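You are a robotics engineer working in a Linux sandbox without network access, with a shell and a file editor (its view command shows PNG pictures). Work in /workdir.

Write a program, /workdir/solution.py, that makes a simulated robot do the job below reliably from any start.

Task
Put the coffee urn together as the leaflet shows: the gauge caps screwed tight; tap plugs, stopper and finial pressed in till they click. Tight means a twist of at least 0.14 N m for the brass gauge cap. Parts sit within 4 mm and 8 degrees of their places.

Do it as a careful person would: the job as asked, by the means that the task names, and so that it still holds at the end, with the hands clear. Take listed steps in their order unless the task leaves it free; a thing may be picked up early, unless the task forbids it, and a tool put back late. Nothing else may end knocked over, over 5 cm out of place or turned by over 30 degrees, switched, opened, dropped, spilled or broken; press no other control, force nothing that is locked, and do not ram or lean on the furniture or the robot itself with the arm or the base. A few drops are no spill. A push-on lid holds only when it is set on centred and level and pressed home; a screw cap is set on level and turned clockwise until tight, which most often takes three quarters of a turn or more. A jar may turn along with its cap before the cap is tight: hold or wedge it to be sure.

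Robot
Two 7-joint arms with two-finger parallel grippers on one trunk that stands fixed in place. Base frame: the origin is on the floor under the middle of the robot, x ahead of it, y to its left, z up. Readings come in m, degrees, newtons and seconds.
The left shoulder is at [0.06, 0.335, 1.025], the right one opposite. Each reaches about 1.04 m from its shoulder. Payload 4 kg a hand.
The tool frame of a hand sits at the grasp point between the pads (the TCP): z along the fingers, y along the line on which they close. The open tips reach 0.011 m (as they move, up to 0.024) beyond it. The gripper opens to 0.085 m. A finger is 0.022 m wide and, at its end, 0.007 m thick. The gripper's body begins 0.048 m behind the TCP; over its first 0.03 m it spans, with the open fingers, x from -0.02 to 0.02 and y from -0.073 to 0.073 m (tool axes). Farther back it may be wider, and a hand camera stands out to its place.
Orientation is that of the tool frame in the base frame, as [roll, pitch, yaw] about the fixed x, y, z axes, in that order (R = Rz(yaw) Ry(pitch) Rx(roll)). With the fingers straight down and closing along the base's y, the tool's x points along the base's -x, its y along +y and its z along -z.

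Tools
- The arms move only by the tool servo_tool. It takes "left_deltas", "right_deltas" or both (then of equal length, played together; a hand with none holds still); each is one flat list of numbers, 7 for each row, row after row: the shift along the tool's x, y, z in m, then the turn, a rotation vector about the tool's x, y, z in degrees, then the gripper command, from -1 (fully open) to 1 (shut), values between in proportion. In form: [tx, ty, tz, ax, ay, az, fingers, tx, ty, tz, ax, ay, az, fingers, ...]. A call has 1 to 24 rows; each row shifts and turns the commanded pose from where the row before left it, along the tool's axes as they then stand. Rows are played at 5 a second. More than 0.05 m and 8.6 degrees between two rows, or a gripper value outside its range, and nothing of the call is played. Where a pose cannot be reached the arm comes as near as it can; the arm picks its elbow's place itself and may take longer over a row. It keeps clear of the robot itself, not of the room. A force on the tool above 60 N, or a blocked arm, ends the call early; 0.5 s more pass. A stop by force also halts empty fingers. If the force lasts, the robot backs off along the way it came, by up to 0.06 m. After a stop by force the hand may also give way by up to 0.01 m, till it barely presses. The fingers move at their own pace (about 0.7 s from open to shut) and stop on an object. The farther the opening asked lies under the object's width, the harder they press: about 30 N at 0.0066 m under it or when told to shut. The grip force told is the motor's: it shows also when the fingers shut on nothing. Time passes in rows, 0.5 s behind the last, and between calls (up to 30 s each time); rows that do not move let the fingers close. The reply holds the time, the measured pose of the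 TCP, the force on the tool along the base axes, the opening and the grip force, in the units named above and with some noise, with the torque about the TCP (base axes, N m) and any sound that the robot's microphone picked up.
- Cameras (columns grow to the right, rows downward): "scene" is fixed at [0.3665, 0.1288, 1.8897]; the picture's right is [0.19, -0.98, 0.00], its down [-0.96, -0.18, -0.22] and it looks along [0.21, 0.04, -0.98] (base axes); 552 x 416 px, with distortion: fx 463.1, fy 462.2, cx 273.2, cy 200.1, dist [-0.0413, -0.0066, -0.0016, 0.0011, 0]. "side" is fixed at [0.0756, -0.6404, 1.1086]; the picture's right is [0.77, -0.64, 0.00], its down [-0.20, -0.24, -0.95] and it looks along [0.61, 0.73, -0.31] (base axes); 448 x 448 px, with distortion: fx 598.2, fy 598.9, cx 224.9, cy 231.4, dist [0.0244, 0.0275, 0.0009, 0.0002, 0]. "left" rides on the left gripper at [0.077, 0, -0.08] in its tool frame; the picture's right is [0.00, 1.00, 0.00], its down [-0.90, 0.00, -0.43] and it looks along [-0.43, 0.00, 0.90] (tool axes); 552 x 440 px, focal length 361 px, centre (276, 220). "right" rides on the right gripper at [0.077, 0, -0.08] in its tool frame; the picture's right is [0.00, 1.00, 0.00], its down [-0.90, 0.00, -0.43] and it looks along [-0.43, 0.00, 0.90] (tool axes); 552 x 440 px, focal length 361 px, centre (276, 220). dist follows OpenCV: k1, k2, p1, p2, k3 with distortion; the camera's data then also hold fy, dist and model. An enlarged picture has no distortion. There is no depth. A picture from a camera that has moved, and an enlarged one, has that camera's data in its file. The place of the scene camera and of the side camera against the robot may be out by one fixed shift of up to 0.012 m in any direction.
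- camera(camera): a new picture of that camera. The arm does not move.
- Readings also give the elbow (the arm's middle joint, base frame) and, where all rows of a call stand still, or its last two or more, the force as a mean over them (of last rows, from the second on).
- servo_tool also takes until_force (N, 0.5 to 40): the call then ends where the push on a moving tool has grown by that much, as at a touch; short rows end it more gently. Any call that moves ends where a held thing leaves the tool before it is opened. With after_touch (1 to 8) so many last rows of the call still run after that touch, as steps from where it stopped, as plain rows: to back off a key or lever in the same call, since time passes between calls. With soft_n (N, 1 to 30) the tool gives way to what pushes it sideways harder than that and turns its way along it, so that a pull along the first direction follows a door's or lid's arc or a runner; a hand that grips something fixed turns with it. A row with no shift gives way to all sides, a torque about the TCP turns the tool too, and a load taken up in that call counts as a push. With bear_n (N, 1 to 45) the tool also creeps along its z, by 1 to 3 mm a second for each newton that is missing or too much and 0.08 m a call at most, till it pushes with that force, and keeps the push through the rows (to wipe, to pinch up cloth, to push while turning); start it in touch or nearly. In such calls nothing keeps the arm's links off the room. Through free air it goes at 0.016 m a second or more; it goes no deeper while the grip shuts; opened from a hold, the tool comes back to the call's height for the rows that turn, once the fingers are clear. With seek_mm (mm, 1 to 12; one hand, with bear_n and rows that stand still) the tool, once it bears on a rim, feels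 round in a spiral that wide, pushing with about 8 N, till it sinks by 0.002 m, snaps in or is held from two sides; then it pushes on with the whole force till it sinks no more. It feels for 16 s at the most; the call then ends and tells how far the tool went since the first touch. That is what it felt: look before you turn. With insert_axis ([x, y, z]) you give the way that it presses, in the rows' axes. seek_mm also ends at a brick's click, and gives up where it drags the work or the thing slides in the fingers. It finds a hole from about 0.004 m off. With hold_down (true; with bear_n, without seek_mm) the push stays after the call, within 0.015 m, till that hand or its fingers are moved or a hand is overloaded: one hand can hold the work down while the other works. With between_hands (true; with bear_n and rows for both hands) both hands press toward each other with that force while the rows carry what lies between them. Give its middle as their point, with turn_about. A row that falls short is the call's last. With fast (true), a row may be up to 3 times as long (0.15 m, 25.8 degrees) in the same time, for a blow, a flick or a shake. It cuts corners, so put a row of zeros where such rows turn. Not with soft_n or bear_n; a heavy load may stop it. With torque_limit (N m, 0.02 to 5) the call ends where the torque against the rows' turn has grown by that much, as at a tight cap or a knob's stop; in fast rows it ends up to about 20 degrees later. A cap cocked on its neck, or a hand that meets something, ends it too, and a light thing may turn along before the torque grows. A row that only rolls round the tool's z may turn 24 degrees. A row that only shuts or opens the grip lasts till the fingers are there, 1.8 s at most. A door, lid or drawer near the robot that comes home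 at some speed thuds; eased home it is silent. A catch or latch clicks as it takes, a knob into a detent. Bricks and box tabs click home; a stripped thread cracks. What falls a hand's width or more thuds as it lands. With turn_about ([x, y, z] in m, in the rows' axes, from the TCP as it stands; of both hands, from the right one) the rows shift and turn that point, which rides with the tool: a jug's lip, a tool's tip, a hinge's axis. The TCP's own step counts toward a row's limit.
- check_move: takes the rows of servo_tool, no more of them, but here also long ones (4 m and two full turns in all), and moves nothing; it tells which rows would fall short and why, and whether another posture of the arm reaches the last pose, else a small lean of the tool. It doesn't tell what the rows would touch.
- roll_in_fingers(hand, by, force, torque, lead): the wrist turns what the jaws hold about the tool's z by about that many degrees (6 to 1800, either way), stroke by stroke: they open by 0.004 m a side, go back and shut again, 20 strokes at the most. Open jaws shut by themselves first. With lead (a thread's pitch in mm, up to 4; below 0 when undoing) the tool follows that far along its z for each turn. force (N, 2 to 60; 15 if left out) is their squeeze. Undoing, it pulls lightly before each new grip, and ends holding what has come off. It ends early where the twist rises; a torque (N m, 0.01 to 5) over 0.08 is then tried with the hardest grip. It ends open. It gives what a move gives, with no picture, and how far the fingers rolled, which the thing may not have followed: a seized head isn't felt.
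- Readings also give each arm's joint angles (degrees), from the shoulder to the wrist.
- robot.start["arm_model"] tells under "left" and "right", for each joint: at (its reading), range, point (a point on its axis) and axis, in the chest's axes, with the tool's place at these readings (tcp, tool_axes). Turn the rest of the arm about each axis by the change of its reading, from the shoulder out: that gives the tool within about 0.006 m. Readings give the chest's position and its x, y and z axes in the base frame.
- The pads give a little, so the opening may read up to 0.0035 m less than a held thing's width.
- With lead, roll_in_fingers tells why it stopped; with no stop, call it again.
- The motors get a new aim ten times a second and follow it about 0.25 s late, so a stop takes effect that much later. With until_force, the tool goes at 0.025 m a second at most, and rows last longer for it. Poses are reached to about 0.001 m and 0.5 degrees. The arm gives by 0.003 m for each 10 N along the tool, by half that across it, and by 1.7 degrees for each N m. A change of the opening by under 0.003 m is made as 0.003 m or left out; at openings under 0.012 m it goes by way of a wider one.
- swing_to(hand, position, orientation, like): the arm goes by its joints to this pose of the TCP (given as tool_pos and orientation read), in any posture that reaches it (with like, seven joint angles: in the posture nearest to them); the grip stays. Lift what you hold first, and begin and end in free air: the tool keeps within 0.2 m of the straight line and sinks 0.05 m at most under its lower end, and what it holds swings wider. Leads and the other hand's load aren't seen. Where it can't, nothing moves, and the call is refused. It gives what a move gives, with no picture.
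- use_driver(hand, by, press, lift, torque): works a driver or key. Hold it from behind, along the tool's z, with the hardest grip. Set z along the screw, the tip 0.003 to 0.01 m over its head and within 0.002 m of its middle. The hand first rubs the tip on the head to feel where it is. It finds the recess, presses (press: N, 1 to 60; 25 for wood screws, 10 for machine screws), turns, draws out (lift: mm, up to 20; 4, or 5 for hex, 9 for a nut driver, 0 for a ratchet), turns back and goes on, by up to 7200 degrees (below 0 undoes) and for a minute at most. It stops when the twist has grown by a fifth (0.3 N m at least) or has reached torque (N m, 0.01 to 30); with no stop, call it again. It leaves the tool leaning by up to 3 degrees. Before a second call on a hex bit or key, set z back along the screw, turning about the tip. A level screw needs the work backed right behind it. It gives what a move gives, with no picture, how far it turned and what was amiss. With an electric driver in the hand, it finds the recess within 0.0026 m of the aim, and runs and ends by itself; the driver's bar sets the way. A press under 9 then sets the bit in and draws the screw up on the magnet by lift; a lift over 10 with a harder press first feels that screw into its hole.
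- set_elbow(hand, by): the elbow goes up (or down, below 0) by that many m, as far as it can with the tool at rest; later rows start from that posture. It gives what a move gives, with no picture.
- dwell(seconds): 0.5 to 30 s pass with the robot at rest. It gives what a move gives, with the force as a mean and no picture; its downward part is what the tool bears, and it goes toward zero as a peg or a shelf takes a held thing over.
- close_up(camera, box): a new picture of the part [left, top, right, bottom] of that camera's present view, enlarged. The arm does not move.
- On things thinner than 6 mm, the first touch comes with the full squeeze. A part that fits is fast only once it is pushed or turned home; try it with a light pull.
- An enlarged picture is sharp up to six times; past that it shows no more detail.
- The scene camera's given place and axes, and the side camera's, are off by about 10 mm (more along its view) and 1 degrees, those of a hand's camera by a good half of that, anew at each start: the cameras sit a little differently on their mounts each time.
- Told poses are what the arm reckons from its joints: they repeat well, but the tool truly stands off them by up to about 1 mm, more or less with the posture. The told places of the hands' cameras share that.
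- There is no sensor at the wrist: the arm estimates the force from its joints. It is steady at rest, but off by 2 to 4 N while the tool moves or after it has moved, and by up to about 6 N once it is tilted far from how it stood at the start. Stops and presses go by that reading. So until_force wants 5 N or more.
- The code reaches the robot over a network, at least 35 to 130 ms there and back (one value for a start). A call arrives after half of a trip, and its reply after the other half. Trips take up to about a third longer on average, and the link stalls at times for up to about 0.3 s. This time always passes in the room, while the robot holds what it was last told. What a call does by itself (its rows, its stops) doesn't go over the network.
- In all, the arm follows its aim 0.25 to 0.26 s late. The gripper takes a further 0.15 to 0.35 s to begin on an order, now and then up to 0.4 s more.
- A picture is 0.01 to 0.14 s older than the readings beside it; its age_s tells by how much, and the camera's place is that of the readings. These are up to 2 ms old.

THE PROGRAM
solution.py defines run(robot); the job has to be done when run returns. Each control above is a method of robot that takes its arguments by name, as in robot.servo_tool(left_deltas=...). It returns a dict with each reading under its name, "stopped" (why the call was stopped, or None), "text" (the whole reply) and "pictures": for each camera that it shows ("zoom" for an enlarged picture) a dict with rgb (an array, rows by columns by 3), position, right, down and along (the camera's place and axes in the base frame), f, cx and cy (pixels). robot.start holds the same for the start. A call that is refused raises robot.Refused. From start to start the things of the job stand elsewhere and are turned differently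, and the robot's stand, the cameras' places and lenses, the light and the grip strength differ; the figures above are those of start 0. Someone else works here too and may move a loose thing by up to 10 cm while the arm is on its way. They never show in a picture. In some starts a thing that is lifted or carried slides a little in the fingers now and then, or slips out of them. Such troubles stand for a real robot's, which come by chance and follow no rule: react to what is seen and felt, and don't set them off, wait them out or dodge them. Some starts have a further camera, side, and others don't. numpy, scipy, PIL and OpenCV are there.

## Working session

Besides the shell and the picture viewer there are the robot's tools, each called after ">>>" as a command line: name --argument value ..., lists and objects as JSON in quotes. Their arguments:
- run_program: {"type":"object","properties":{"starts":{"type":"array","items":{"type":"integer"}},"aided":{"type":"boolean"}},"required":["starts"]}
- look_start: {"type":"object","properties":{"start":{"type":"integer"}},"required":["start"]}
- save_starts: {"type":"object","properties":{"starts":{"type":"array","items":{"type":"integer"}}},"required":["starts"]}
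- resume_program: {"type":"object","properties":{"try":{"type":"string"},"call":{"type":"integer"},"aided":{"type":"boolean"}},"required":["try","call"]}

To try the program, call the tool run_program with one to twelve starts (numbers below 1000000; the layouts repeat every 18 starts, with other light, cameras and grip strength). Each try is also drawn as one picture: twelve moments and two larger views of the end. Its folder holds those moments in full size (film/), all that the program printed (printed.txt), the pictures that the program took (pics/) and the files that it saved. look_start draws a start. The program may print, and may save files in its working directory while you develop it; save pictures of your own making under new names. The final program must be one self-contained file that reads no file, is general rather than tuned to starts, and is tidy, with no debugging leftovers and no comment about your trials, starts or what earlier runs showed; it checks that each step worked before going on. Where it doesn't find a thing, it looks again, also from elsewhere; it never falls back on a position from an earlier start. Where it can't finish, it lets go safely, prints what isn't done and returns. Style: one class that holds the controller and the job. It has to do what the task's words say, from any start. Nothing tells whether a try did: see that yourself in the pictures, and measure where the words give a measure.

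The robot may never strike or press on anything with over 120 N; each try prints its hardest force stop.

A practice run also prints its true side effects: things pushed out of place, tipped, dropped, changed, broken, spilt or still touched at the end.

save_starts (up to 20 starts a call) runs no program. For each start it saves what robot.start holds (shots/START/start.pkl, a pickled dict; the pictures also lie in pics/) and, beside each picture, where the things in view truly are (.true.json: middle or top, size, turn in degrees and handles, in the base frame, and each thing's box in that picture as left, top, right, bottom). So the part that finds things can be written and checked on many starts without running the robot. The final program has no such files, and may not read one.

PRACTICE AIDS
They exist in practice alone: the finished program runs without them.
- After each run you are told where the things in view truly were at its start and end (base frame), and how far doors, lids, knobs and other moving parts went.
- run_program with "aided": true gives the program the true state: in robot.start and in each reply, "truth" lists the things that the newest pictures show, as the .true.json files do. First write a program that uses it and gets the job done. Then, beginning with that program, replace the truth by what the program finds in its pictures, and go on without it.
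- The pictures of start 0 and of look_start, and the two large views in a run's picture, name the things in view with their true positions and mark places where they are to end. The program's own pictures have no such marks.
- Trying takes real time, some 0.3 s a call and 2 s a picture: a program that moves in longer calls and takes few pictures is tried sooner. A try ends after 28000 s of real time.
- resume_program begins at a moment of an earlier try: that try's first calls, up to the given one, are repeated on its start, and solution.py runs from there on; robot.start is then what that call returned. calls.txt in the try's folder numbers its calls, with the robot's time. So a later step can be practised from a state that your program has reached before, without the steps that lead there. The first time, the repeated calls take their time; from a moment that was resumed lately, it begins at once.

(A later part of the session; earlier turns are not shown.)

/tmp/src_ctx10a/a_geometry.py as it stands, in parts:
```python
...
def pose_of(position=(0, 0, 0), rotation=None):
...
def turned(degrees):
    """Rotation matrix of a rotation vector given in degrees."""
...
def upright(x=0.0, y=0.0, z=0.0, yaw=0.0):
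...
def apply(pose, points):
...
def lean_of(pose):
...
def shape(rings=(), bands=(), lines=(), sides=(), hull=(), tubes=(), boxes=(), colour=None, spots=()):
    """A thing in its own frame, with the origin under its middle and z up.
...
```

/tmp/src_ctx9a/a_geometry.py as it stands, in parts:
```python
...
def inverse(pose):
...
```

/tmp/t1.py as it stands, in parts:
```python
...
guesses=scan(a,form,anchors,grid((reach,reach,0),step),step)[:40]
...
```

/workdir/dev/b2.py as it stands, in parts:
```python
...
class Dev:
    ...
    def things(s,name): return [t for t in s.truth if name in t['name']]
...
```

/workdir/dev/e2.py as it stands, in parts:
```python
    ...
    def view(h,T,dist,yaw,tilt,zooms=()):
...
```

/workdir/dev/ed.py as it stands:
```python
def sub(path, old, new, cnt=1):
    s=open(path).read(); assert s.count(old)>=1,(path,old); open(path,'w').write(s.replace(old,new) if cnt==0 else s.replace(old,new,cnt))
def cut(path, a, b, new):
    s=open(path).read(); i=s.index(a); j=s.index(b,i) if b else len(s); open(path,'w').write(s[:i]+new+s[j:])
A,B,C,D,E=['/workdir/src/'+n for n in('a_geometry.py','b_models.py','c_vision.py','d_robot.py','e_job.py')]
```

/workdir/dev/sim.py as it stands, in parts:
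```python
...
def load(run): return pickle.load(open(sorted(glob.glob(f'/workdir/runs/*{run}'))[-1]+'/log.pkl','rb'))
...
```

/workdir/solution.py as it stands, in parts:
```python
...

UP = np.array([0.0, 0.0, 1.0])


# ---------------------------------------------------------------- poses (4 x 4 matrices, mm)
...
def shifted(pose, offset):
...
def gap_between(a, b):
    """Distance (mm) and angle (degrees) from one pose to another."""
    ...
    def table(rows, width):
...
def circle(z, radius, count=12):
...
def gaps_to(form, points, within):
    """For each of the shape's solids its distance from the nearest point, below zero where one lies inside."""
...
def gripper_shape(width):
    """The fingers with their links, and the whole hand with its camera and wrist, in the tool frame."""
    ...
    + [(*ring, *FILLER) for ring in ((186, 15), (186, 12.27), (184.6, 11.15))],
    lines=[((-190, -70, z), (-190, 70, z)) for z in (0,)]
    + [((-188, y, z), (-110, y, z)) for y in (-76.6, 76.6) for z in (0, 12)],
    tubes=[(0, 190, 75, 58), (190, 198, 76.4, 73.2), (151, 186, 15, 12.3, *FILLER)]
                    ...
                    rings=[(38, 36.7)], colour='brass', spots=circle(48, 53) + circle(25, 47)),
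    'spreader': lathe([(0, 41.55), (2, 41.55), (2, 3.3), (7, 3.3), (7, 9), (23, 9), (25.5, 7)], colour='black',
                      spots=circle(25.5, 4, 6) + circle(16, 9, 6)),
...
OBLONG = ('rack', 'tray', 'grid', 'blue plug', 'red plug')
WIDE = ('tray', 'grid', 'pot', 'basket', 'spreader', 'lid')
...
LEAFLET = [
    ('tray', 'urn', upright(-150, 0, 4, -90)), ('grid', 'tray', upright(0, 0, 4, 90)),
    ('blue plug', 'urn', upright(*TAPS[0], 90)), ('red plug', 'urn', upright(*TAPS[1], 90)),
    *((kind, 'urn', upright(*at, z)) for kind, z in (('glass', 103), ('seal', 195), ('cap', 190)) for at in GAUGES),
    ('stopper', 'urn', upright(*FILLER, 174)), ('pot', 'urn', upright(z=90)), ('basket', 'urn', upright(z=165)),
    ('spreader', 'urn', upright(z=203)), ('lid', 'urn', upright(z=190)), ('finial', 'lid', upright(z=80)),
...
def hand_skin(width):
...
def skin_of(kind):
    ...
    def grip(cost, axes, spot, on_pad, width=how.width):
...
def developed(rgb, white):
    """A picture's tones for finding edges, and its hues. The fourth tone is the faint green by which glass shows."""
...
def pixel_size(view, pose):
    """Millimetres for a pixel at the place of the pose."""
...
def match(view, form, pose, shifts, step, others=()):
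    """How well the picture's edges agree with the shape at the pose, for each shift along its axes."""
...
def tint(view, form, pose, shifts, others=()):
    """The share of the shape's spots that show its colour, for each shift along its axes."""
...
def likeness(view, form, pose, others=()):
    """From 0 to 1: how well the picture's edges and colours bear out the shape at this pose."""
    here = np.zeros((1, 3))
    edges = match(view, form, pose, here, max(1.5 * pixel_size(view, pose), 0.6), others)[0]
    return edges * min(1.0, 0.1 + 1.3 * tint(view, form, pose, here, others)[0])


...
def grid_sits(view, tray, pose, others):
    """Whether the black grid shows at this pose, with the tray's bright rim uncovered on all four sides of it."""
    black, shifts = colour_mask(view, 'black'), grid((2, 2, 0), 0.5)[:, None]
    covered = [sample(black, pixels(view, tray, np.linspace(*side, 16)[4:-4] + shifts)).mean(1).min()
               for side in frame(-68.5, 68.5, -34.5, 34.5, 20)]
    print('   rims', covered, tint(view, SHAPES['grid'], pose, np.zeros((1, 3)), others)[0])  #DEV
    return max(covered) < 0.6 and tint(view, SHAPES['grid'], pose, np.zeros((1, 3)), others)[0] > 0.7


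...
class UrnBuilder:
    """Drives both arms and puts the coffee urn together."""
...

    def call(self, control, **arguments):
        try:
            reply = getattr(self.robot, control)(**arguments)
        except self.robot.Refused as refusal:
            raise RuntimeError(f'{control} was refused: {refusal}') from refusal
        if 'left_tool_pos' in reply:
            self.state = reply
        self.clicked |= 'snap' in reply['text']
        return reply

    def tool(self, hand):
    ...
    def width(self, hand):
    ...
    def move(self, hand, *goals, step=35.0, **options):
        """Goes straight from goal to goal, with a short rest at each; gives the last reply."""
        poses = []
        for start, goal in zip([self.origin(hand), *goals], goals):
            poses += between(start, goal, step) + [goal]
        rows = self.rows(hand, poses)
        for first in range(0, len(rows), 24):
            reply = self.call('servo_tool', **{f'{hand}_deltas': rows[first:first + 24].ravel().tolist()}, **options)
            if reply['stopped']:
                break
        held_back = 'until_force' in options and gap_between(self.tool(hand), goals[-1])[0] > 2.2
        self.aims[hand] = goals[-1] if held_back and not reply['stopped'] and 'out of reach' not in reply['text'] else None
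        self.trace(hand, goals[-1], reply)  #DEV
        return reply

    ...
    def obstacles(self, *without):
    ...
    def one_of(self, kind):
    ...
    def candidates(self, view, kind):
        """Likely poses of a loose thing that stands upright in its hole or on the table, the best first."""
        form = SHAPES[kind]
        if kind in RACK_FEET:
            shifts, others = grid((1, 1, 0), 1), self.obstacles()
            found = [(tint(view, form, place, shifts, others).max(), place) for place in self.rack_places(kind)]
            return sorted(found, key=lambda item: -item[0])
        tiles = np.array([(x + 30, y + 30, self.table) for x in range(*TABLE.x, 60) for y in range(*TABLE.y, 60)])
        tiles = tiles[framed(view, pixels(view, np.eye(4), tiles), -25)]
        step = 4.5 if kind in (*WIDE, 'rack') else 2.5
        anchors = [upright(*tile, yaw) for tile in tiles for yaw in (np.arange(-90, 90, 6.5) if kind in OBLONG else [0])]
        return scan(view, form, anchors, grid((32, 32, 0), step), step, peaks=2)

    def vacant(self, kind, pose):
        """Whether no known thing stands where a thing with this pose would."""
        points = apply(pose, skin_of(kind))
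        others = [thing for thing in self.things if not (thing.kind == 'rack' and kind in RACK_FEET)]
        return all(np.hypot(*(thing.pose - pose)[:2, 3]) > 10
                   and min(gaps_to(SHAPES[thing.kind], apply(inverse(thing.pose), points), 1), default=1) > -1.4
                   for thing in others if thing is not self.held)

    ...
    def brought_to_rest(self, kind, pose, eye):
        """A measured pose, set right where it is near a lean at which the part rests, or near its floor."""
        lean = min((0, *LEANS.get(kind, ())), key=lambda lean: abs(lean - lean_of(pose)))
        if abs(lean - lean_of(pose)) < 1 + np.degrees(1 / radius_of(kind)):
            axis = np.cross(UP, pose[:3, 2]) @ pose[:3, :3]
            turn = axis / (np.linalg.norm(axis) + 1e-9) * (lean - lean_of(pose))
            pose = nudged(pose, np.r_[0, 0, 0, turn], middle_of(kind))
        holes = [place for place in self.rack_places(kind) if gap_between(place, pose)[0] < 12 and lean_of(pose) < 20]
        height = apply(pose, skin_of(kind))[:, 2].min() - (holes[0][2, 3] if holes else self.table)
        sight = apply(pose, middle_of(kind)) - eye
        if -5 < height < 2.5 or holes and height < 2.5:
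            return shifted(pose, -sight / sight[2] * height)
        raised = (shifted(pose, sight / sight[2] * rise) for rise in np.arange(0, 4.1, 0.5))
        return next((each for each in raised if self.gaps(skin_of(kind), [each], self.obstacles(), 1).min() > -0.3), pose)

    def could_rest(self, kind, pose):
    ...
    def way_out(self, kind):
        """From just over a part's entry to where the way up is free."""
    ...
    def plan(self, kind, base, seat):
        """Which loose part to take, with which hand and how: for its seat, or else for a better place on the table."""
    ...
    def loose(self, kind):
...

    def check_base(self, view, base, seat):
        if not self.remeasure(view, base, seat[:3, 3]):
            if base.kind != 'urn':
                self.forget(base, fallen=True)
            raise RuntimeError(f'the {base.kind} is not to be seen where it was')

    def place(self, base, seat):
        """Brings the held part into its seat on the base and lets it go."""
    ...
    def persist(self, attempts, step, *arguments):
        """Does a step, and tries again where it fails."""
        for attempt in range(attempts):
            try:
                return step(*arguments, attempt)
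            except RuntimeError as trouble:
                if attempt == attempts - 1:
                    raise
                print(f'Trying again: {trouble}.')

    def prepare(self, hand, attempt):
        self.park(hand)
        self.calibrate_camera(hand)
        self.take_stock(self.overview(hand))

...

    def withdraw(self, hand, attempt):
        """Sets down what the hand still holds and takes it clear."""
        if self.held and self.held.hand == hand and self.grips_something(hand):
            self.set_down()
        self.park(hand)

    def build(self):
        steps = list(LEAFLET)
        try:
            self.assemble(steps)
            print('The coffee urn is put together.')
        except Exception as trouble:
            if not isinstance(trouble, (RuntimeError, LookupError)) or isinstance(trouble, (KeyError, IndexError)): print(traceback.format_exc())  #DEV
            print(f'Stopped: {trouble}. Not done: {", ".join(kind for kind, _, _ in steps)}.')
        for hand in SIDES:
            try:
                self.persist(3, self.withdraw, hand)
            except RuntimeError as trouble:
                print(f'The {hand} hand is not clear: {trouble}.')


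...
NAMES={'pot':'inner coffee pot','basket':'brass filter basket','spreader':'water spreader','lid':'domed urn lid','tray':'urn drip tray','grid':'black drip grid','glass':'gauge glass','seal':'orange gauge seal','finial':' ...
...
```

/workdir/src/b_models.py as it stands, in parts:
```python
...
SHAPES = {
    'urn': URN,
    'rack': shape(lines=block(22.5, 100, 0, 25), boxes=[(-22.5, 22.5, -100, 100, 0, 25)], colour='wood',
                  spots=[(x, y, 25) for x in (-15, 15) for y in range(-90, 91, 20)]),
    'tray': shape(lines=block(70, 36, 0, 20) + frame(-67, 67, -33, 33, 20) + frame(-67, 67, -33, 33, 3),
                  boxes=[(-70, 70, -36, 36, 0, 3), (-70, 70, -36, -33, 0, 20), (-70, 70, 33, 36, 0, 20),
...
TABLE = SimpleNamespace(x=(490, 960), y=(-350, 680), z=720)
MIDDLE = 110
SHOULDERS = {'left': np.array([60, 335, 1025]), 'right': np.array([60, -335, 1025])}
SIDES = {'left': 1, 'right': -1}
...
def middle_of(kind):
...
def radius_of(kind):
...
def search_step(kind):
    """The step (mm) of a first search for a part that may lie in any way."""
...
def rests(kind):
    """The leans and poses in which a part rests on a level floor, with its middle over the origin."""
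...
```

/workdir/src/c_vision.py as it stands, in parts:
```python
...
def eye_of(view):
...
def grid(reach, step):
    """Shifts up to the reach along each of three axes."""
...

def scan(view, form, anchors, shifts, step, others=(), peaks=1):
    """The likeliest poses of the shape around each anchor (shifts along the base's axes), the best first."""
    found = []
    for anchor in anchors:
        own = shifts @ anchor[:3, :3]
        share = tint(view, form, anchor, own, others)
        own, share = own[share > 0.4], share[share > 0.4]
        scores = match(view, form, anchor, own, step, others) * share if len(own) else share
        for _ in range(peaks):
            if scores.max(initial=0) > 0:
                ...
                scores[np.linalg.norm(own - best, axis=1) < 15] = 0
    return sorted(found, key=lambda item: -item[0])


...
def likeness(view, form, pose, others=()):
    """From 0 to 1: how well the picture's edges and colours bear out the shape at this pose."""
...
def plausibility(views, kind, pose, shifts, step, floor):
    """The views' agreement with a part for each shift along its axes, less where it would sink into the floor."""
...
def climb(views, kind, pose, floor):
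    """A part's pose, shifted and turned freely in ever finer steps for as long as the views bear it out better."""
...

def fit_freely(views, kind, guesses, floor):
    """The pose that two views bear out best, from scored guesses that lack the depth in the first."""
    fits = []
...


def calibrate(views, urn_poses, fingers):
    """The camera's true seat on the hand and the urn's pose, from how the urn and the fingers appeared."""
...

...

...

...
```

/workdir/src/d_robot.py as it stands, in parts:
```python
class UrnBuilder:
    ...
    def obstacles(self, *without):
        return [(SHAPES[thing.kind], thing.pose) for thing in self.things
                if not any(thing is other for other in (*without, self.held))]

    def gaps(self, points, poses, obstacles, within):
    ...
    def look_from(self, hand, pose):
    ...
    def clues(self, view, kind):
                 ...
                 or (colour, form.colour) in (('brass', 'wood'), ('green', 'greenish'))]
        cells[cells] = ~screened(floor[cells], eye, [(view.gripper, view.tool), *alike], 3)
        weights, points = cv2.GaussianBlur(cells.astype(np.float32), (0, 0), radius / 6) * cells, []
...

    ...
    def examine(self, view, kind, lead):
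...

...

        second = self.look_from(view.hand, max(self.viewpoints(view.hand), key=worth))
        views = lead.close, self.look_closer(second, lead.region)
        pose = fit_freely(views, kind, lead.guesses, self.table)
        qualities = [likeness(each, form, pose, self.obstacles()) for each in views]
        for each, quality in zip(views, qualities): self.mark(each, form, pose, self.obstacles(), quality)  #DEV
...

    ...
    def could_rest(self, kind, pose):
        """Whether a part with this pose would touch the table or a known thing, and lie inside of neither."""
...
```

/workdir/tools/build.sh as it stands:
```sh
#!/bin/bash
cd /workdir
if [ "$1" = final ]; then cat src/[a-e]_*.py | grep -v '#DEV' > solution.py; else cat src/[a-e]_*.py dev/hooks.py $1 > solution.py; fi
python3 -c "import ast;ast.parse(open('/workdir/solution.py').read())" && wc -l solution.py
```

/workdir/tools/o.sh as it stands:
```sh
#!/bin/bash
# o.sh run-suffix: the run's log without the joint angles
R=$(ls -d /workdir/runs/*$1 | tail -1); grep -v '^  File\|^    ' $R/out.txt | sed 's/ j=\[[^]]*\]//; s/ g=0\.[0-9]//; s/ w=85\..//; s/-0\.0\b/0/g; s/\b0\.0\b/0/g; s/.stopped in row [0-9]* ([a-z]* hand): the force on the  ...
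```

View /workdir/v/a.png

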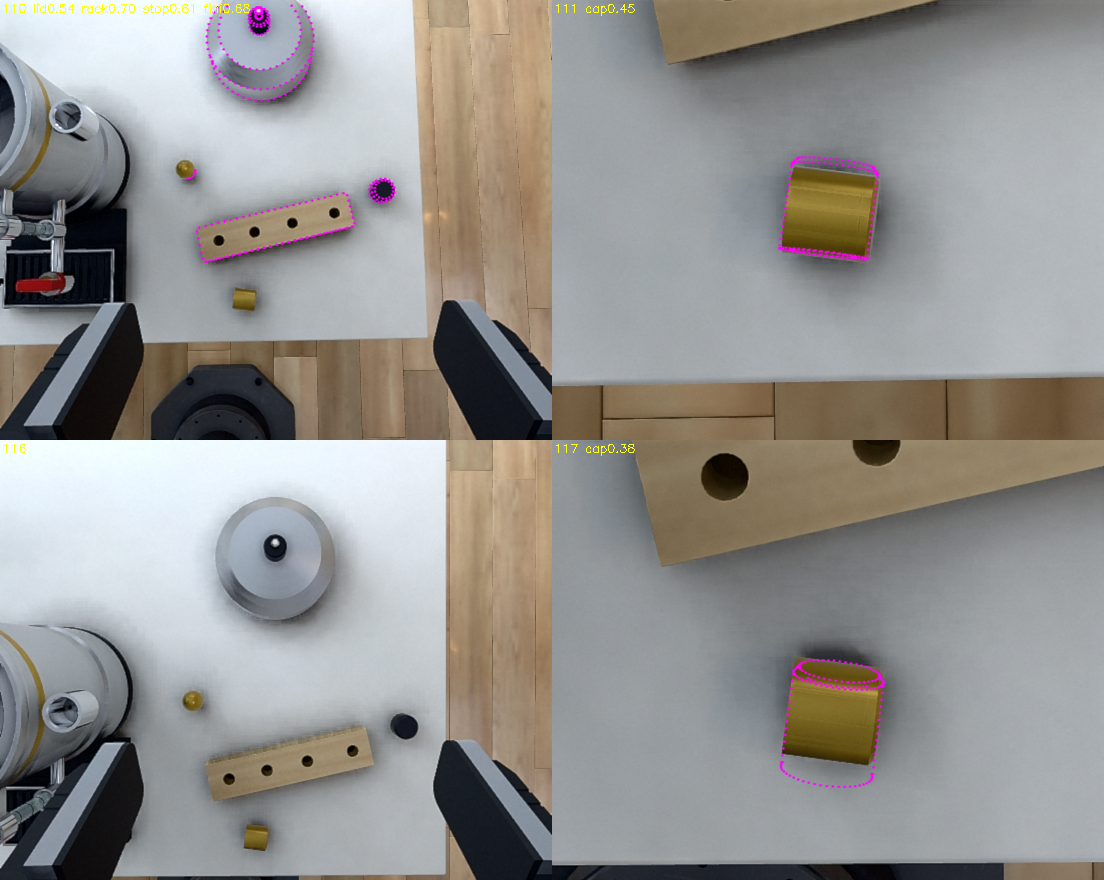

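```bash
cd /workdir; cat dev/g1.py; cat dev/n1.py; cat >> /tmp/t1.py <<'E'
print()
import time; t=time.time()
mid=apply(guesses[0][1],middle); eye=eye_of(a)
found=[]
for lean,rest in rests(kind):
    h=floor+apply(rest,middle)[2]; spot=eye+(mid-eye)*(h-eye[2])/(mid[2]-eye[2])
    for yaw in range(0,360,12):
        pose=upright(*spot[:2],floor,yaw)@rest
        shifts=grid((2*step,2*step,0),step/1.5)@pose[:3,:3]
        sc=plausibility(views,kind,pose,shifts,step,floor)
        found.append((sc.max(),pose@pose_of(shifts[sc.argmax()]),lean,yaw))
print(time.time()-t)
for f in sorted(found,key=lambda f:-f[0])[:8]:
    p=climb(views,kind,f[1],floor)
    print(np.round(f[0],2),f[2:],apply(f[1],middle),'->',apply(p,middle),round(lean_of(p)),p[:3,2],plausibility(views,kind,p,np.zeros((1,3)),1,floor),[round(likeness(v,form,p),2) for v in views])
E
python3 /tmp/t1.py | tail -9
```

```text
exec(open('/workdir/dev/sim.py').read())
import os
if not os.path.exists('/tmp/cases.pkl'):
    C={}
    L=load('048_start15'); C['glass lying']=('glass',L[104:237]); C['seal on grid']=('seal',L[246:267])
    L=pickle.load(open('/tmp/small16.pkl','rb')); R=lambda a,b:[d for d in L if a<=d['index']<b]
    C['grid']=('grid',R(44,79)); C['red']=('red plug',R(106,204)); C['glass lean']=('glass',R(215,424)); C['cap']=('cap',R(482,721)); C['finial']=('finial',R(959,1200)); C['stopper floor']=('stopper',R(723,889))
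    C={k:(kind,Sim(ds,kind).ds) for k,(kind,ds) in C.items()}; pickle.dump(C,open('/tmp/cases.pkl','wb'))
C=pickle.load(open('/tmp/cases.pkl','rb')); out=[]
for name,(kind,ds) in C.items():
    if len(sys.argv)>1 and name not in sys.argv[1:]: continue
    s=Sim(ds,kind); print(name,len(s.ds),[t['centre'] for t in s.truth if t['name']==NAMES[kind]])
    for d in s.ds[:3]:
        t=time.time(); n=len(s.things); s.search_fallen(s.look_from(d['hand'],d['tool']),kind); print('  view',d['hand'],eye_of(mk(d)).round(),round(time.time()-t),'s')
        if len(s.things)>n: break
    out+=[v for v in s.closes if v.marks][-2:]
show(out)
"""Monte Carlo: can a small part that has fallen near the urn be planned for?"""
exec(open('/workdir/dev/sim.py').read())
kind=sys.argv[1]; N=int(sys.argv[2]); rng=np.random.default_rng(int(sys.argv[3]) if len(sys.argv)>3 else 0)
d=pickle.load(open('/tmp/cases.pkl','rb'))['glass lying'][1][0]
step=[i for i,(k,_,_) in enumerate(LEAFLET) if k==kind][-1]
s=UrnBuilder.__new__(UrnBuilder); s.table=d['table']; s.held=None; s.awkward=[]; s.last_seen={}; s.fallen=set()
base0=[t for t in d['things'] if t.kind=='urn' or not t.seated and t.kind not in [k for k,_,_ in LEAFLET[:step+1]]]; s.things=base0
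for k,b,se in LEAFLET[:step]: base0.append(SimpleNamespace(kind=k,seated=True,pose=s.one_of(b).pose@se))
s.things=base0; urn=s.one_of('urn')
_,base,seat=LEAFLET[step]; res=[]
while len(res)<N:
    x,y=rng.uniform(-200,-20) if kind not in('finial',) else rng.uniform(-100,130),rng.uniform(-150,90)
    lean=rng.choice((0,*LEANS[kind],*LEANS[kind])) if kind!='glass' else 90
    p=urn.pose@upright(x,y,0,rng.uniform(0,360))@[r for l,r in rests(kind) if l==lean][0]
    def gap(p): return min([g for t in base0 for g in gaps_to(SHAPES[t.kind],apply(inverse(t.pose),apply(p,skin_of(kind))),3)],default=3)
    for z in (0.2,4.2,18.2):
        q=shifted(p,UP*z)
        if gap(q)>0 and (z<1 or gap(shifted(q,-UP*1))<0 and (z<5 and -185<x<-60 and abs(y)<72 or -175<x<-125 and abs(y)<60)): break
    else: continue
    if np.hypot(x,y)<75: continue
    s.things=base0+[SimpleNamespace(kind=kind,seated=False,pose=q)]; t=time.time()
    try: pl=s.plan(kind,s.one_of(base),seat); r=f"{'final' if pl.final else 'pass'} {pl.hand} w{pl.grip.width} cost {pl.cost:.0f} world {180-lean_of(pl.way[0]):.0f} {'slanted' if pl.slanted else ''}"
    except RuntimeError: r='NOROOM'
    res.append(r); print(f'{x:.0f} {y:.0f} z{z:.0f} lean {lean}: {r} {time.time()-t:.1f}s',flush=True)
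print(kind,sum(r=='NOROOM' for r in res),'of',N)
0.6157574653625488
1.53 (90, 84) [ 533.19 -125.28  733.32] -> [ 532.89 -125.63  733.45] 92 [ 0.12  0.99 -0.04] [1.59] [np.float64(0.47), np.float64(0.44)]
1.49 (90, 84) [ 533.19 -125.28  733.32] -> [ 532.89 -125.62  733.46] 92 [ 0.12  0.99 -0.04] [1.61] [np.float64(0.47), np.float64(0.44)]
1.46 (90, 264) [ 533.19 -126.74  733.32] -> [ 532.61 -126.54  733.06] 91 [-0.15 -0.99 -0.01] [1.69] [np.float64(0.29), np.float64(0.62)]
1.37 (90, 264) [ 533.19 -126.74  733.32] -> [ 532.6  -126.54  733.05] 91 [-0.15 -0.99 -0.01] [1.69] [np.float64(0.3), np.float64(0.62)]
1.37 (90, 168) [ 530.26 -125.28  733.32] -> [ 532.9  -126.31  737.62] 83 [-0.98  0.14  0.12] [1.39] [np.float64(0.44), np.float64(0.27)]
1.37 (90, 168) [ 530.26 -125.28  733.32] -> [ 533.29 -126.48  740.79] 83 [-0.98  0.14  0.12] [1.44] [np.float64(0.42), np.float64(0.3)]
1.32 (90, 348) [ 531.72 -126.74  733.32] -> [ 533.93 -126.26  733.38] 100 [ 0.98 -0.13 -0.18] [1.47] [np.float64(0.56), np.float64(0.21)]
1.27 (0, 228) [ 534.7  -126.77  733.62] -> [ 534.62 -126.72  737.65] 4 [ 0.06 -0.04  1.  ] [1.06] [np.float64(0.27), np.float64(0.24)]
```

```bash
cd /workdir; cp -r src /tmp/src_ctx11a; python3 - <<'E'
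exec(open('/workdir/dev/ed.py').read())
sub(B,"""MIDDLE = 110
""","""LEAFLET_STAND = shape(boxes=[(0, 10, -225, 225, 0, 290)]), pose_of((865, 510, TABLE.z), turned((0, 34, 0)))
MIDDLE = 110
""")
sub(D,"""        return [(SHAPES[thing.kind], thing.pose) for thing in self.things
                if not any(thing is other for other in (*without, self.held))]
""","""        return [LEAFLET_STAND] + [(SHAPES[thing.kind], thing.pose) for thing in self.things
                                  if not any(thing is other for other in (*without, self.held))]
""")
sub(D,"""[(view.gripper, view.tool), *alike], 3)""","""[(view.gripper, view.tool), LEAFLET_STAND, *alike], 3)""")
cut(C,"def fit_freely(","def calibrate(",'''def resting_guesses(views, kind, point, floor):
    """Scored poses of a part at rest on the floor, near the first view's line of sight through a point."""
    eye, step, guesses = eye_of(views[0]), search_step(kind), []
    for (lean, rest), yaw in itertools.product(rests(kind), range(0, 360, 12)):
        spot = eye + (point - eye) * (floor + apply(rest, middle_of(kind))[2] - eye[2]) / (point[2] - eye[2])
        pose = upright(*spot[:2], floor, yaw) @ rest
        shifts = grid((2 * step, 2 * step, 0), step / 1.5) @ pose[:3, :3]
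        scores = plausibility(views, kind, pose, shifts, step, floor)
        guesses.append((scores.max(), pose @ pose_of(shifts[scores.argmax()])))
    return guesses


def fit_freely(views, kind, guesses, floor):
    """Poses that two views bear out, from scored guesses that lack the depth in the first."""
    fits = []
    for score, pose in guesses:
        sight = middle_of(kind) - apply(inverse(pose), eye_of(views[0]))
        shifts = np.outer(np.arange(-1, 1, 0.03) * (radius_of(kind) + 15), sight / np.linalg.norm(sight))
        scores = plausibility(views[1:], kind, pose, shifts, search_step(kind), floor) / 2
        fits.append((score + scores.max(), pose @ pose_of(shifts[scores.argmax()])))
    resting = resting_guesses(views, kind, apply(guesses[0][1], middle_of(kind)), floor)
    return [climb(views, kind, pose, floor) for _, pose in best_first(fits)[:8] + best_first(resting)[:3]]


''')
sub(C,'''def scan(view,''','''def best_first(scored):
    return sorted(scored, key=lambda item: -item[0])


def scan(view,''')
sub(C,"    return sorted(found, key=lambda item: -item[0])","    return best_first(found)")
sub(D,"            return sorted(found, key=lambda item: -item[0])","            return best_first(found)")
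sub(D,"""        pose = fit_freely(views, kind, lead.guesses, self.table)
""","""        pose = max(fit_freely(views, kind, lead.guesses, self.table), key=merit)
""")
sub(D,"""        second = self.look_from(view.hand, max(self.viewpoints""","""        def merit(fit):
            return plausibility(views, kind, fit, np.zeros((1, 3)), 1, self.table)[0] + 0.15 * self.could_rest(kind, fit)

        second = self.look_from(view.hand, max(self.viewpoints""")
E
ls /tmp/cases.pkl; python3 dev/g1.py 2>&1 | grep -v '^   lead' | cut -c1-170
```

```text
/tmp/cases.pkl
glass lying 11 [[0.623, 0.15, 0.875], [0.583, -0.016, 0.726]]
   examined glass [582.4 -15.0 725.5] 90.00 (0.30 0.34) True | true-est [0.6 -1.0 0.5] tilt 0
  view right [ 601. -164. 1211.] 6 s
seal on grid 11 [[0.594, 0.054, 0.747], [0.622, 0.15, 0.919]]
   examined seal [592.0 50.3 745.3] 26.42 (0.41 0.41) True | true-est [2.0 3.7 1.7] tilt 8
  view left [ 600.  385. 1209.] 3 s
grid 11 [[0.615, 0.221, 0.746]]
   examined grid [615.3 219.8 745.4] 19.30 (0.81 0.63) True | true-est [-0.3 1.2 0.6] tilt 19
  view left [ 620.  110. 1219.] 11 s
red 11 [[0.576, 0.023, 0.741]]
   examined red plug [574.8 23.5 740.3] 4.03 (0.30 0.39) True | true-est [1.2 -0.4 0.3] tilt 3
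  view right [ 619.  110. 1220.] 16 s
glass lean 11 [[0.621, -0.106, 0.777], [0.624, 0.149, 0.875]]
   hole 0.12 10.61 | true-est [1.7 -0.2 1.7] tilt 13
  view right [ 601. -166. 1209.] 1 s
cap 11 [[0.622, 0.152, 0.924], [0.626, 0.139, 0.74]]
   examined cap [624.9 139.3 739.4] 175.94 (0.40 0.59) True | true-est [1.1 -0.3 0.6] tilt 8
  view left [ 600.  385. 1210.] 5 s
finial 11 [[0.885, -0.047, 0.733]]
   examined finial [620.9 132.7 862.2] 11.89 (0.59 0.00) True | true-est [264.1 -179.6 -129.7] tilt 80
   examined finial [883.2 -47.1 731.3] 80.00 (0.45 0.27) True | true-est [1.3 0.2 1.6] tilt 0
  view right [ 618.  110. 1219.] 11 s
stopper floor 11 [[-0.54, -1.458, 0.015]]
   examined stopper [616.7 268.3 768.0] 70.88 (0.27 0.55) False | true-est [-1156.7 -1726.3 -753.0] tilt 19
   examined stopper [616.2 280.0 741.7] 66.00 (0.32 0.60) False | true-est [-1156.2 -1738.0 -726.7] tilt 24
   examined stopper [607.7 284.1 739.7] 66.00 (0.41 0.45) True | true-est [-1147.7 -1742.1 -724.7] tilt 24
  view right [ 619.  110. 1219.] 17 s
```

```bash
cd /workdir; tools/o.sh 057_start134 | awk '/pick seal/{p=1} /pick cap/{p=0} p' | grep -v '^#.*g=0\.[0-9]* *$' | grep 'pick\|grip\|base\|height\|free\|!\|Trying\|place\|seated\|slid' | cut -c1-150
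```

```text
   pick seal right 11.06 31.70 30.00 150.00
   grip 0.77 | true-est [-0.4 0.8 0.2] tilt 0
   place 11.17 30.00
   grip 0.59 | true-est [-0.4 0.8 0] tilt 0
   base urn [-0.2 -0.4 0.5] -0.03 0.70
   grip 0.66 | true-est [-0.8 0.1 -0.2] tilt 0
   base urn [0.2 0 -0.1] 0.06 0.68
   height 0.00 | true-est [-0.1 0.4 10.4] tilt 13
   ! 18.90 | true-est [-0.3 0.9 7.7] tilt 13
Trying again: the seal got stuck on the end of the glass. p80
   ! set down 0.00 29.80 | true-est [1.0 0 -0.1] tilt 0
Trying again: the seal has to be taken anew.
   pick seal right 11.05 31.70 30.00 150.00
   grip 0.76 | true-est [-0.4 0.2 1.0] tilt 1
   place 9.15 30.00
   grip 0.60 | true-est [-0.5 0.1 1.5] tilt 1
   base urn [0 0.2 -0.2] -0.09 0.70
   grip 0.65 | true-est [0.3 0.6 1.4] tilt 0
   base urn [-0.2 -0.5 0.2] 0.17 0.68
   height 0.00 | true-est [-0.3 0.9 4.0] tilt 8
   ! 17.60 | true-est [0 0.2 4.7] tilt 7
Trying again: the seal got stuck on the end of the glass. p95
   ! set down 0.00 29.87 | true-est [1.0 1.0 -0.1] tilt 0
Trying again: the seal has to be taken anew.
   pick seal right 11.45 31.70 51.50 150.00
   grip 0.56 | true-est [-0.1 0 0.9] tilt 1
   place 8.27 30.00
   grip 0.63 | true-est [-0.2 0.2 1.2] tilt 1
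   base urn [0 0.4 -0.1] -0.09 0.70
   grip 0.66 | true-est [0.2 0.2 1.2] tilt 1
   base urn [0 -0.3 0] 0.09 0.67
   height 0.00 | true-est [-0.4 0 -2.8] tilt 2
   free 14.70 | true-est [-0.1 0.1 -0.1] tilt 0
   seated seal [0.9 -0.2 0.1] 0.80 0.76 | true-est [-1.0 0.3 -0.2] tilt 0 at [-94.0 39.0 199.0] z [195.0 204.0] yaw -105.0
   pick seal right 9.95 31.70 17.00 158.00
   grip 0.70 | true-est [-0.1 0.8 0.8] tilt 2
   place 8.60 15.00
   grip 0.52 | true-est [0.4 0.2 0.5] tilt 1
   base urn [-0.1 0 0.3] -0.05 0.65
   grip 0.57 | true-est [-0.2 0.7 0.9] tilt 1
   base urn [0 0.3 -0.4] -0.06 0.68
   height 0.00 | true-est [0.4 0.8 3.7] tilt 7
   ! 17.30 | true-est [-0.1 -0.2 4.0] tilt 7
Trying again: the seal got stuck on the end of the glass. p112
   ! set down 0.00 22.52 | true-est [0 0 -0.1] tilt 0
Trying again: the seal has to be taken anew.
   pick seal right 10.06 31.70 40.84 158.00
   grip 0.68 | true-est [0 0.5 0.2] tilt 0
   place 10.05 15.00
   grip 0.52 | true-est [0 0.8 0.4] tilt 1
   base urn [-0.1 -0.3 -0.2] 0.06 0.64
   grip 0.59 | true-est [0.1 0.6 1.2] tilt 0
   base urn [0 0.2 0.1] -0.01 0.69
   height 0.00 | true-est [-1.2 -0.1 6.2] tilt 20
   ! 17.90 | true-est [-0.9 0.9 8.0] tilt 20
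Trying again: the seal got stuck on the end of the glass. p126
   ! set down 0.00 21.83 | true-est [1.0 1.0 -0.1] tilt 0
Trying again: the seal has to be taken anew.
   pick seal right 10.35 31.70 51.50 158.00
   grip 0.70 | true-est [0.4 0.9 0.4] tilt 1
   place 10.81 15.00
   grip 0.55 | true-est [0.3 0.3 0.3] tilt 1
   base urn [0 0.3 0.4] -0.02 0.64
   grip 0.60 | true-est [-0.3 0.5 0.9] tilt 1
   base urn [0.2 -0.4 -0.5] -0.02 0.67
   height 0.00 | true-est [-0.2 0.1 3.6] tilt 2
   free 14.70 | true-est [-0.2 1.0 0.1] tilt 0
   seated seal [0.1 -0.2 0] 0.74 0.79 | true-est [-0.3 1.1 0] tilt 0 at [-94.0 -40.0 199.0] z [195.0 204.0] yaw 151.0
```

```bash
cd /workdir; cat > dev/n5.py <<'E'
"""Plan costs for the left-side parts in all layouts, with and without the leaflet."""
exec(open('/workdir/dev/sim.py').read())
import json
STAND=LEAFLET_STAND
for n in range(18):
    T={}
    for f in glob.glob(f'/workdir/shots/{n}/pics/*.true.json'):
        d=json.load(open(f)); 
        for t in (d if isinstance(d,list) else d['things']): T[t['name']]=t
    out=[]
    for kind in ('pot','basket'):
      for LEAFLET_STAND in (STAND,(STAND[0],shifted(STAND[1],(2000,0,0)))):
        s=UrnBuilder.__new__(UrnBuilder); s.table=720; s.held=None; s.awkward=[]; s.last_seen={}; s.fallen=set()
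        s.things=[SimpleNamespace(kind='urn',seated=True,pose=upright(717,110,720))]
        step=[i for i,(k,_,_) in enumerate(LEAFLET) if k==kind][-1]
        for k,b,se in LEAFLET[:step]: s.things.append(SimpleNamespace(kind=k,seated=True,pose=s.one_of(b).pose@se))
        for k in ('pot','basket','spreader')[('pot','basket').index(kind):]:
            if NAMES[k] in T: c=T[NAMES[k]]['centre']; s.things.append(SimpleNamespace(kind=k,seated=False,pose=upright(1000*c[0],1000*c[1],720)))
        if not s.loose(kind): out.append('unseen'); continue
        p=s.loose(kind)[0].pose
        pl=s.plan(kind,s.one_of('urn'),LEAFLET[step][2]); out.append(f'{kind} {p[:2,3]} {pl.hand} {pl.cost:.1f} gap {min(gaps_to(STAND[0],apply(inverse(STAND[1]),np.vstack([apply(w,hand_skin(30)) for w in pl.way])),200),default=200):.0f}')
    print(n,out)
E
python3 dev/n5.py; python3 -m pyflakes --version; tools/build.sh final; awk 'length>120{print FILENAME": "FNR": "length}' solution.py
```

```text
0 ['pot [769. 288.] left 4.3 gap 134', 'pot [769. 288.] left 4.3 gap 134', 'basket [785. 478.] left 1.1 gap 94', 'basket [785. 478.] left 1.1 gap 94']
1 ['pot [876. 182.] left 5.5 gap 54', 'pot [876. 182.] left 5.5 gap 54', 'basket [776. 385.] left 1.1 gap 96', 'basket [776. 385.] left 1.1 gap 96']
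2 ['pot [770. 292.] left 4.3 gap 133', 'pot [770. 292.] left 4.3 gap 133', 'basket [727. 445.] left 1.1 gap 144', 'basket [727. 445.] left 1.1 gap 144']
3 ['pot [767. 283.] left 4.3 gap 136', 'pot [767. 283.] left 4.3 gap 136', 'basket [746. 465.] left 1.1 gap 127', 'basket [746. 465.] left 1.1 gap 127']
4 ['pot [764. 279.] left 4.3 gap 138', 'pot [764. 279.] left 4.3 gap 138', 'basket [765. 427.] left 1.1 gap 111', 'basket [765. 427.] left 1.1 gap 111']
5 ['pot [769. 302.] left 4.3 gap 134', 'pot [769. 302.] left 4.3 gap 134', 'basket [716. 489.] left 1.1 gap 154', 'basket [716. 489.] left 1.1 gap 154']
6 ['pot [763. 290.] left 4.3 gap 139', 'pot [763. 290.] left 4.3 gap 139', 'basket [767. 482.] left 1.1 gap 109', 'basket [767. 482.] left 1.1 gap 109']
7 ['pot [769. 314.] left 4.3 gap 134', 'pot [769. 314.] left 4.3 gap 134', 'basket [717. 501.] left 1.1 gap 153', 'basket [717. 501.] left 1.1 gap 153']
8 ['pot [823. 293.] left 4.3 gap 89', 'pot [823. 293.] left 4.3 gap 89', 'basket [755. 476.] left 1.1 gap 119', 'basket [755. 476.] left 1.1 gap 119']
9 ['pot [892. 181.] left 6.0 gap 47', 'pot [892. 181.] left 6.0 gap 47', 'basket [739. 495.] left 1.1 gap 133', 'basket [739. 495.] left 1.1 gap 133']
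10 ['pot [772. 288.] left 4.3 gap 132', 'pot [772. 288.] left 4.3 gap 132', 'basket [717. 455.] left 1.1 gap 153', 'basket [717. 455.] left 1.1 gap 153']
11 ['pot [774. 278.] left 4.3 gap 130', 'pot [774. 278.] left 4.3 gap 130', 'basket [699. 459.] left 1.1 gap 169', 'basket [699. 459.] left 1.1 gap 169']
12 ['pot [775. 284.] left 4.3 gap 129', 'pot [775. 284.] left 4.3 gap 129', 'basket [770. 466.] left 1.1 gap 106', 'basket [770. 466.] left 1.1 gap 106']
13 ['pot [766. 303.] left 4.3 gap 137', 'pot [766. 303.] left 4.3 gap 137', 'basket [713. 493.] left 1.1 gap 156', 'basket [713. 493.] left 1.1 gap 156']
14 ['pot [762. 295.] left 4.3 gap 140', 'pot [762. 295.] left 4.3 gap 140', 'basket [752. 499.] left 1.1 gap 122', 'basket [752. 499.] left 1.1 gap 122']
15 ['pot [762. 296.] left 4.3 gap 140', 'pot [762. 296.] left 4.3 gap 140', 'basket [718. 487.] left 1.1 gap 152', 'basket [718. 487.] left 1.1 gap 152']
16 ['pot [777. 278.] left 4.3 gap 128', 'pot [777. 278.] left 4.3 gap 128', 'basket [712. 458.] left 1.1 gap 157', 'basket [712. 458.] left 1.1 gap 157']
17 ['pot [778. 317.] left 4.3 gap 127', 'pot [778. 317.] left 4.3 gap 127', 'basket [716. 493.] left 1.1 gap 154', 'basket [716. 493.] left 1.1 gap 154']
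1819 solution.py
solution.py: 310: 122
solution.py: 392: 126
solution.py: 906: 123
solution.py: 1061: 121
solution.py: 1178: 121
solution.py: 1241: 122
solution.py: 1287: 121
solution.py: 1313: 122
solution.py: 1321: 124
solution.py: 1374: 121
solution.py: 1379: 121
python3.13: No module named pyflakes
```

```bash
cd /workdir; awk 'length>120{print FNR": "$0}' solution.py; cat > tools/lint.py <<'E'
import ast,re,collections
src=open('/workdir/solution.py').read(); t=ast.parse(src)
words=collections.Counter(re.findall(r'[A-Za-z_]\w*',src))
for n in ast.walk(t):
    if isinstance(n,(ast.FunctionDef,ast.ClassDef)):
        if words[n.name]<2: print('unused def',n.name)
        if isinstance(n,ast.FunctionDef):
            loads={x.id for x in ast.walk(n) if isinstance(x,ast.Name) and isinstance(x.ctx,ast.Load)}
            stores={x.id for x in ast.walk(n) if isinstance(x,ast.Name) and isinstance(x.ctx,ast.Store)}|{a.arg for a in n.args.args}
            u=stores-loads-{'_','self'}
            if u and n.name!='handling': print('unused in',n.name,u)
            if not ast.get_docstring(n) and n.end_lineno-n.lineno>4: print('no doc',n.name,n.end_lineno-n.lineno)
for n in t.body:
    if isinstance(n,ast.Assign):
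        for x in ast.walk(n.targets[0]):
            if isinstance(x,ast.Name) and words[x.id]<2: print('unused const',x.id)
for i,l in enumerate(src.split('\n'),1):
    if len(l)>120: print('long',i,len(l))
    if l!=l.rstrip(): print('trailing',i)
E
python3 tools/lint.py
```

```text
310:                     hull=[p for ring in ((13, 9), (19, 12.2), (26, 11.5), (33.8, 6), (37, 0)) for p in circle(*ring, 20)],
392: SURE = {'grid': 0.6, 'basket': 0.5, 'pot': 0.42, 'lid': 0.38, 'spreader': 0.42, 'tray': 0.38, 'rack': 0.38, 'blue plug': 0.33,
906:         self.aims[hand] = goals[-1] if held_back and not reply['stopped'] and 'out of reach' not in reply['text'] else None
1061:                                tool=self.tool(hand), mount=self.mounts[hand], gripper=gripper_shape(self.width(hand))[0],
1178:         anchors = [upright(*tile, yaw) for tile in tiles for yaw in (np.arange(-90, 90, 6.5) if kind in OBLONG else [0])]
1241:         """Searches for a part that may lie in any way: at the clues, where it seems to stand upright, and at its seat."""
1287:             return plausibility(views, kind, fit, np.zeros((1, 3)), 1, self.table)[0] + 0.15 * self.could_rest(kind, fit)
1313:         return next((each for each in raised if self.gaps(skin_of(kind), [each], self.obstacles(), 1).min() > -0.3), pose)
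1321:             if thing.kind == kind and np.linalg.norm(apply(thing.pose, middle_of(kind)) - apply(pose, middle_of(kind))) < 8:
1374:             retreats = [(0, 0 * back), (3, 35 * back), (4, 70 * back)] + [(9, self.way_out(part.kind))] * (how.slide > 0)
1379:                     cost=cost + 2 * rank + 40 * askew, way=[grasp, shifted(grasp, near), shifted(grasp, far)], pose=pose,
no doc pose_of 5
unused in resting_guesses {'lean'}
unused def run
no doc residuals 5
unused def __init__
no doc __init__ 14
no doc call 8
unused in prepare {'attempt'}
unused in withdraw {'attempt'}
no doc build 11
long 310 122
long 392 126
long 906 123
long 1061 121
long 1178 121
long 1241 122
long 1287 121
long 1313 122
long 1321 124
long 1374 121
long 1379 121
```

```bash
cd /workdir; python3 - <<'E'
exec(open('/workdir/dev/ed.py').read())
sub(B,"""                    hull=[p for ring in ((13, 9), (19, 12.2), (26, 11.5), (33.8, 6), (37, 0)) for p in circle(*ring, 20)],
""","""                    hull=[point for ring in ((13, 9), (19, 12.2), (26, 11.5), (33.8, 6), (37, 0))
                          for point in circle(*ring, 20)],
""")
sub(B,"""SURE = {'grid': 0.6, 'basket': 0.5, 'pot': 0.42, 'lid': 0.38, 'spreader': 0.42, 'tray': 0.38, 'rack': 0.38, 'blue plug': 0.33,
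        'red plug': 0.33, 'glass'""","""SURE = {'grid': 0.6, 'basket': 0.5, 'pot': 0.42, 'lid': 0.38, 'spreader': 0.42, 'tray': 0.38, 'rack': 0.38,
        'blue plug': 0.33, 'red plug': 0.33, 'glass'""")
sub(B,"""    lines=[((-190, -70, z), (-190, 70, z)) for z in (0,)]
    + [((-188""","""    lines=[((-190, -70, 0), (-190, 70, 0))] + [((-188""")
sub(D,"""        held_back = 'until_force' in options and gap_between(self.tool(hand), goals[-1])[0] > 2.2
        self.aims[hand] = goals[-1] if held_back and not reply['stopped'] and 'out of reach' not in reply['text'] else None
""","""        played = not reply['stopped'] and 'out of reach' not in reply['text']
        held_back = 'until_force' in options and gap_between(self.tool(hand), goals[-1])[0] > 2.2
        self.aims[hand] = goals[-1] if played and held_back else None
""")
sub(D,"""                               tool=self.tool(hand), mount=self.mounts[hand], gripper=gripper_shape(self.width(hand))[0],
                               **developed(rgb, self.whites[hand]))
""","""                               tool=self.tool(hand), mount=self.mounts[hand],
                               gripper=gripper_shape(self.width(hand))[0], **developed(rgb, self.whites[hand]))
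""")
sub(D,"""        step = 4.5 if kind in (*WIDE, 'rack') else 2.5
        anchors = [upright(*tile, yaw) for tile in tiles for yaw in (np.arange(-90, 90, 6.5) if kind in OBLONG else [0])]
""","""        step, yaws = 4.5 if kind in (*WIDE, 'rack') else 2.5, np.arange(-90, 90, 6.5) if kind in OBLONG else [0]
        anchors = [upright(*tile, yaw) for tile in tiles for yaw in yaws]
""")
sub(D,"""may lie in any way: at the clues, where it seems to stand upright, and at its seat.""","""may lie in any way: at the clues, where it seems to stand, and at its seat.""")
sub(D,"""            return plausibility(views, kind, fit, np.zeros((1, 3)), 1, self.table)[0] + 0.15 * self.could_rest(kind, fit)
""","""            return plausibility(views, kind, fit, NO_SHIFT, 1, self.table)[0] + 0.15 * self.could_rest(kind, fit)
""")
sub(A,"""UP = np.array([0.0, 0.0, 1.0])
""","""UP = np.array([0.0, 0.0, 1.0])
NO_SHIFT = np.zeros((1, 3))
""")
sub(C,"""    here = np.zeros((1, 3))
    edges = match(view, form, pose, here, max(1.5 * pixel_size(view, pose), 0.6), others)[0]
    return edges * min(1.0, 0.1 + 1.3 * tint(view, form, pose, here, others)[0])
""","""    edges = match(view, form, pose, NO_SHIFT, max(1.5 * pixel_size(view, pose), 0.6), others)[0]
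    return edges * min(1.0, 0.1 + 1.3 * tint(view, form, pose, NO_SHIFT, others)[0])
""")
sub(C,"""    return max(covered) < 0.6 and tint(view, SHAPES['grid'], pose, np.zeros((1, 3)), others)[0] > 0.7""","""    return max(covered) < 0.6 and tint(view, SHAPES['grid'], pose, NO_SHIFT, others)[0] > 0.7""")
sub(C,"for (lean, rest), yaw in itertools.product(rests(kind), range(0, 360, 12)):","for (_, rest), yaw in itertools.product(rests(kind), range(0, 360, 12)):")
sub(D,"""        raised = (shifted(pose, sight / sight[2] * rise) for rise in np.arange(0, 4.1, 0.5))
        return next((each for each in raised if self.gaps(skin_of(kind), [each], self.obstacles(), 1).min() > -0.3), pose)
""","""        for raised in (shifted(pose, sight / sight[2] * rise) for rise in np.arange(0, 4.1, 0.5)):
            if self.gaps(skin_of(kind), [raised], self.obstacles(), 1).min() > -0.3:
                return raised
        return pose
""")
sub(D,"""        points = apply(pose, skin_of(kind))
        gaps = [points[:, 2].min() - self.table]
""","""        points, middle = apply(pose, skin_of(kind)), apply(pose, middle_of(kind))
        gaps = [points[:, 2].min() - self.table]
""")
sub(D,"np.linalg.norm(apply(thing.pose, middle_of(kind)) - apply(pose, middle_of(kind))) < 8:","np.linalg.norm(apply(thing.pose, middle_of(kind)) - middle) < 8:")
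sub(E,"""            retreats = [(0, 0 * back), (3, 35 * back), (4, 70 * back)] + [(9, self.way_out(part.kind))] * (how.slide > 0)
""","""            retreats = [(0, 0 * back), (3, 35 * back), (4, 70 * back)]
            if how.slide:
                retreats.append((9, self.way_out(part.kind)))
""")
sub(E,"""                    cost=cost + 2 * rank + 40 * askew, way=[grasp, shifted(grasp, near), shifted(grasp, far)], pose=pose,
                    opening=grip.width + spare, lift=how.lift * UP - off, slanted=slanted))
""","""                    cost=cost + 2 * rank + 40 * askew, way=[grasp, shifted(grasp, near), shifted(grasp, far)],
                    pose=pose, opening=grip.width + spare, lift=how.lift * UP - off, slanted=slanted))
""")
sub(E,"""    def check_base(self, view, base, seat):
""","""    def check_base(self, view, base, seat):
        \"\"\"Makes sure that the thing that a part goes on is still in its place.\"\"\"
""")
sub(E,"""    def prepare(self, hand, attempt):
""","""    def prepare(self, hand, _attempt):
        \"\"\"Calibrates a hand's camera and finds the parts on its half of the table.\"\"\"
""")
sub(E,"def withdraw(self, hand, attempt):","def withdraw(self, hand, _attempt):")
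sub(E,"""    def build(self):
""","""    def build(self):
        \"\"\"Does the whole job, tells what is not done if it has to stop, and takes the hands clear.\"\"\"
""")
sub(D,"""    def call(self, control, **arguments):
""","""    def call(self, control, **arguments):
        \"\"\"Uses one of the robot's controls and takes in its readings.\"\"\"
""")
sub(E,'''        """Does a step, and tries again where it fails."""''','''        """Does a step, and tries again where it fails; the step is told how many attempts went before."""''')
s=open(A).read()
open(A,'w').write('''"""Puts the coffee urn together as its leaflet shows.

The hands' cameras find each part by fitting a model of its edges to their pictures. A part is taken, measured in
the fingers, guided into its seat by sight and touch, and checked there before the next one follows.
All lengths are in millimetres and all angles in degrees, except in the calls to the robot.
"""
'''+s)
E
tools/build.sh final; python3 tools/lint.py; head -20 solution.py; tools/build.sh
```

```text
1834 solution.py
no doc pose_of 5
unused def run
no doc residuals 5
unused def __init__
no doc __init__ 14
unused in prepare {'_attempt'}
unused in withdraw {'_attempt'}
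"""Puts the coffee urn together as its leaflet shows.

The hands' cameras find each part by fitting a model of its edges to their pictures. A part is taken, measured in
the fingers, guided into its seat by sight and touch, and checked there before the next one follows.
All lengths are in millimetres and all angles in degrees, except in the calls to the robot.
"""
import functools
import itertools
import re
from types import SimpleNamespace

import cv2
import numpy as np
from numpy.linalg import inv as inverse
from scipy.optimize import least_squares
from scipy.spatial.transform import Rotation

UP = np.array([0.0, 0.0, 1.0])
NO_SHIFT = np.zeros((1, 3))

1912 solution.py
```

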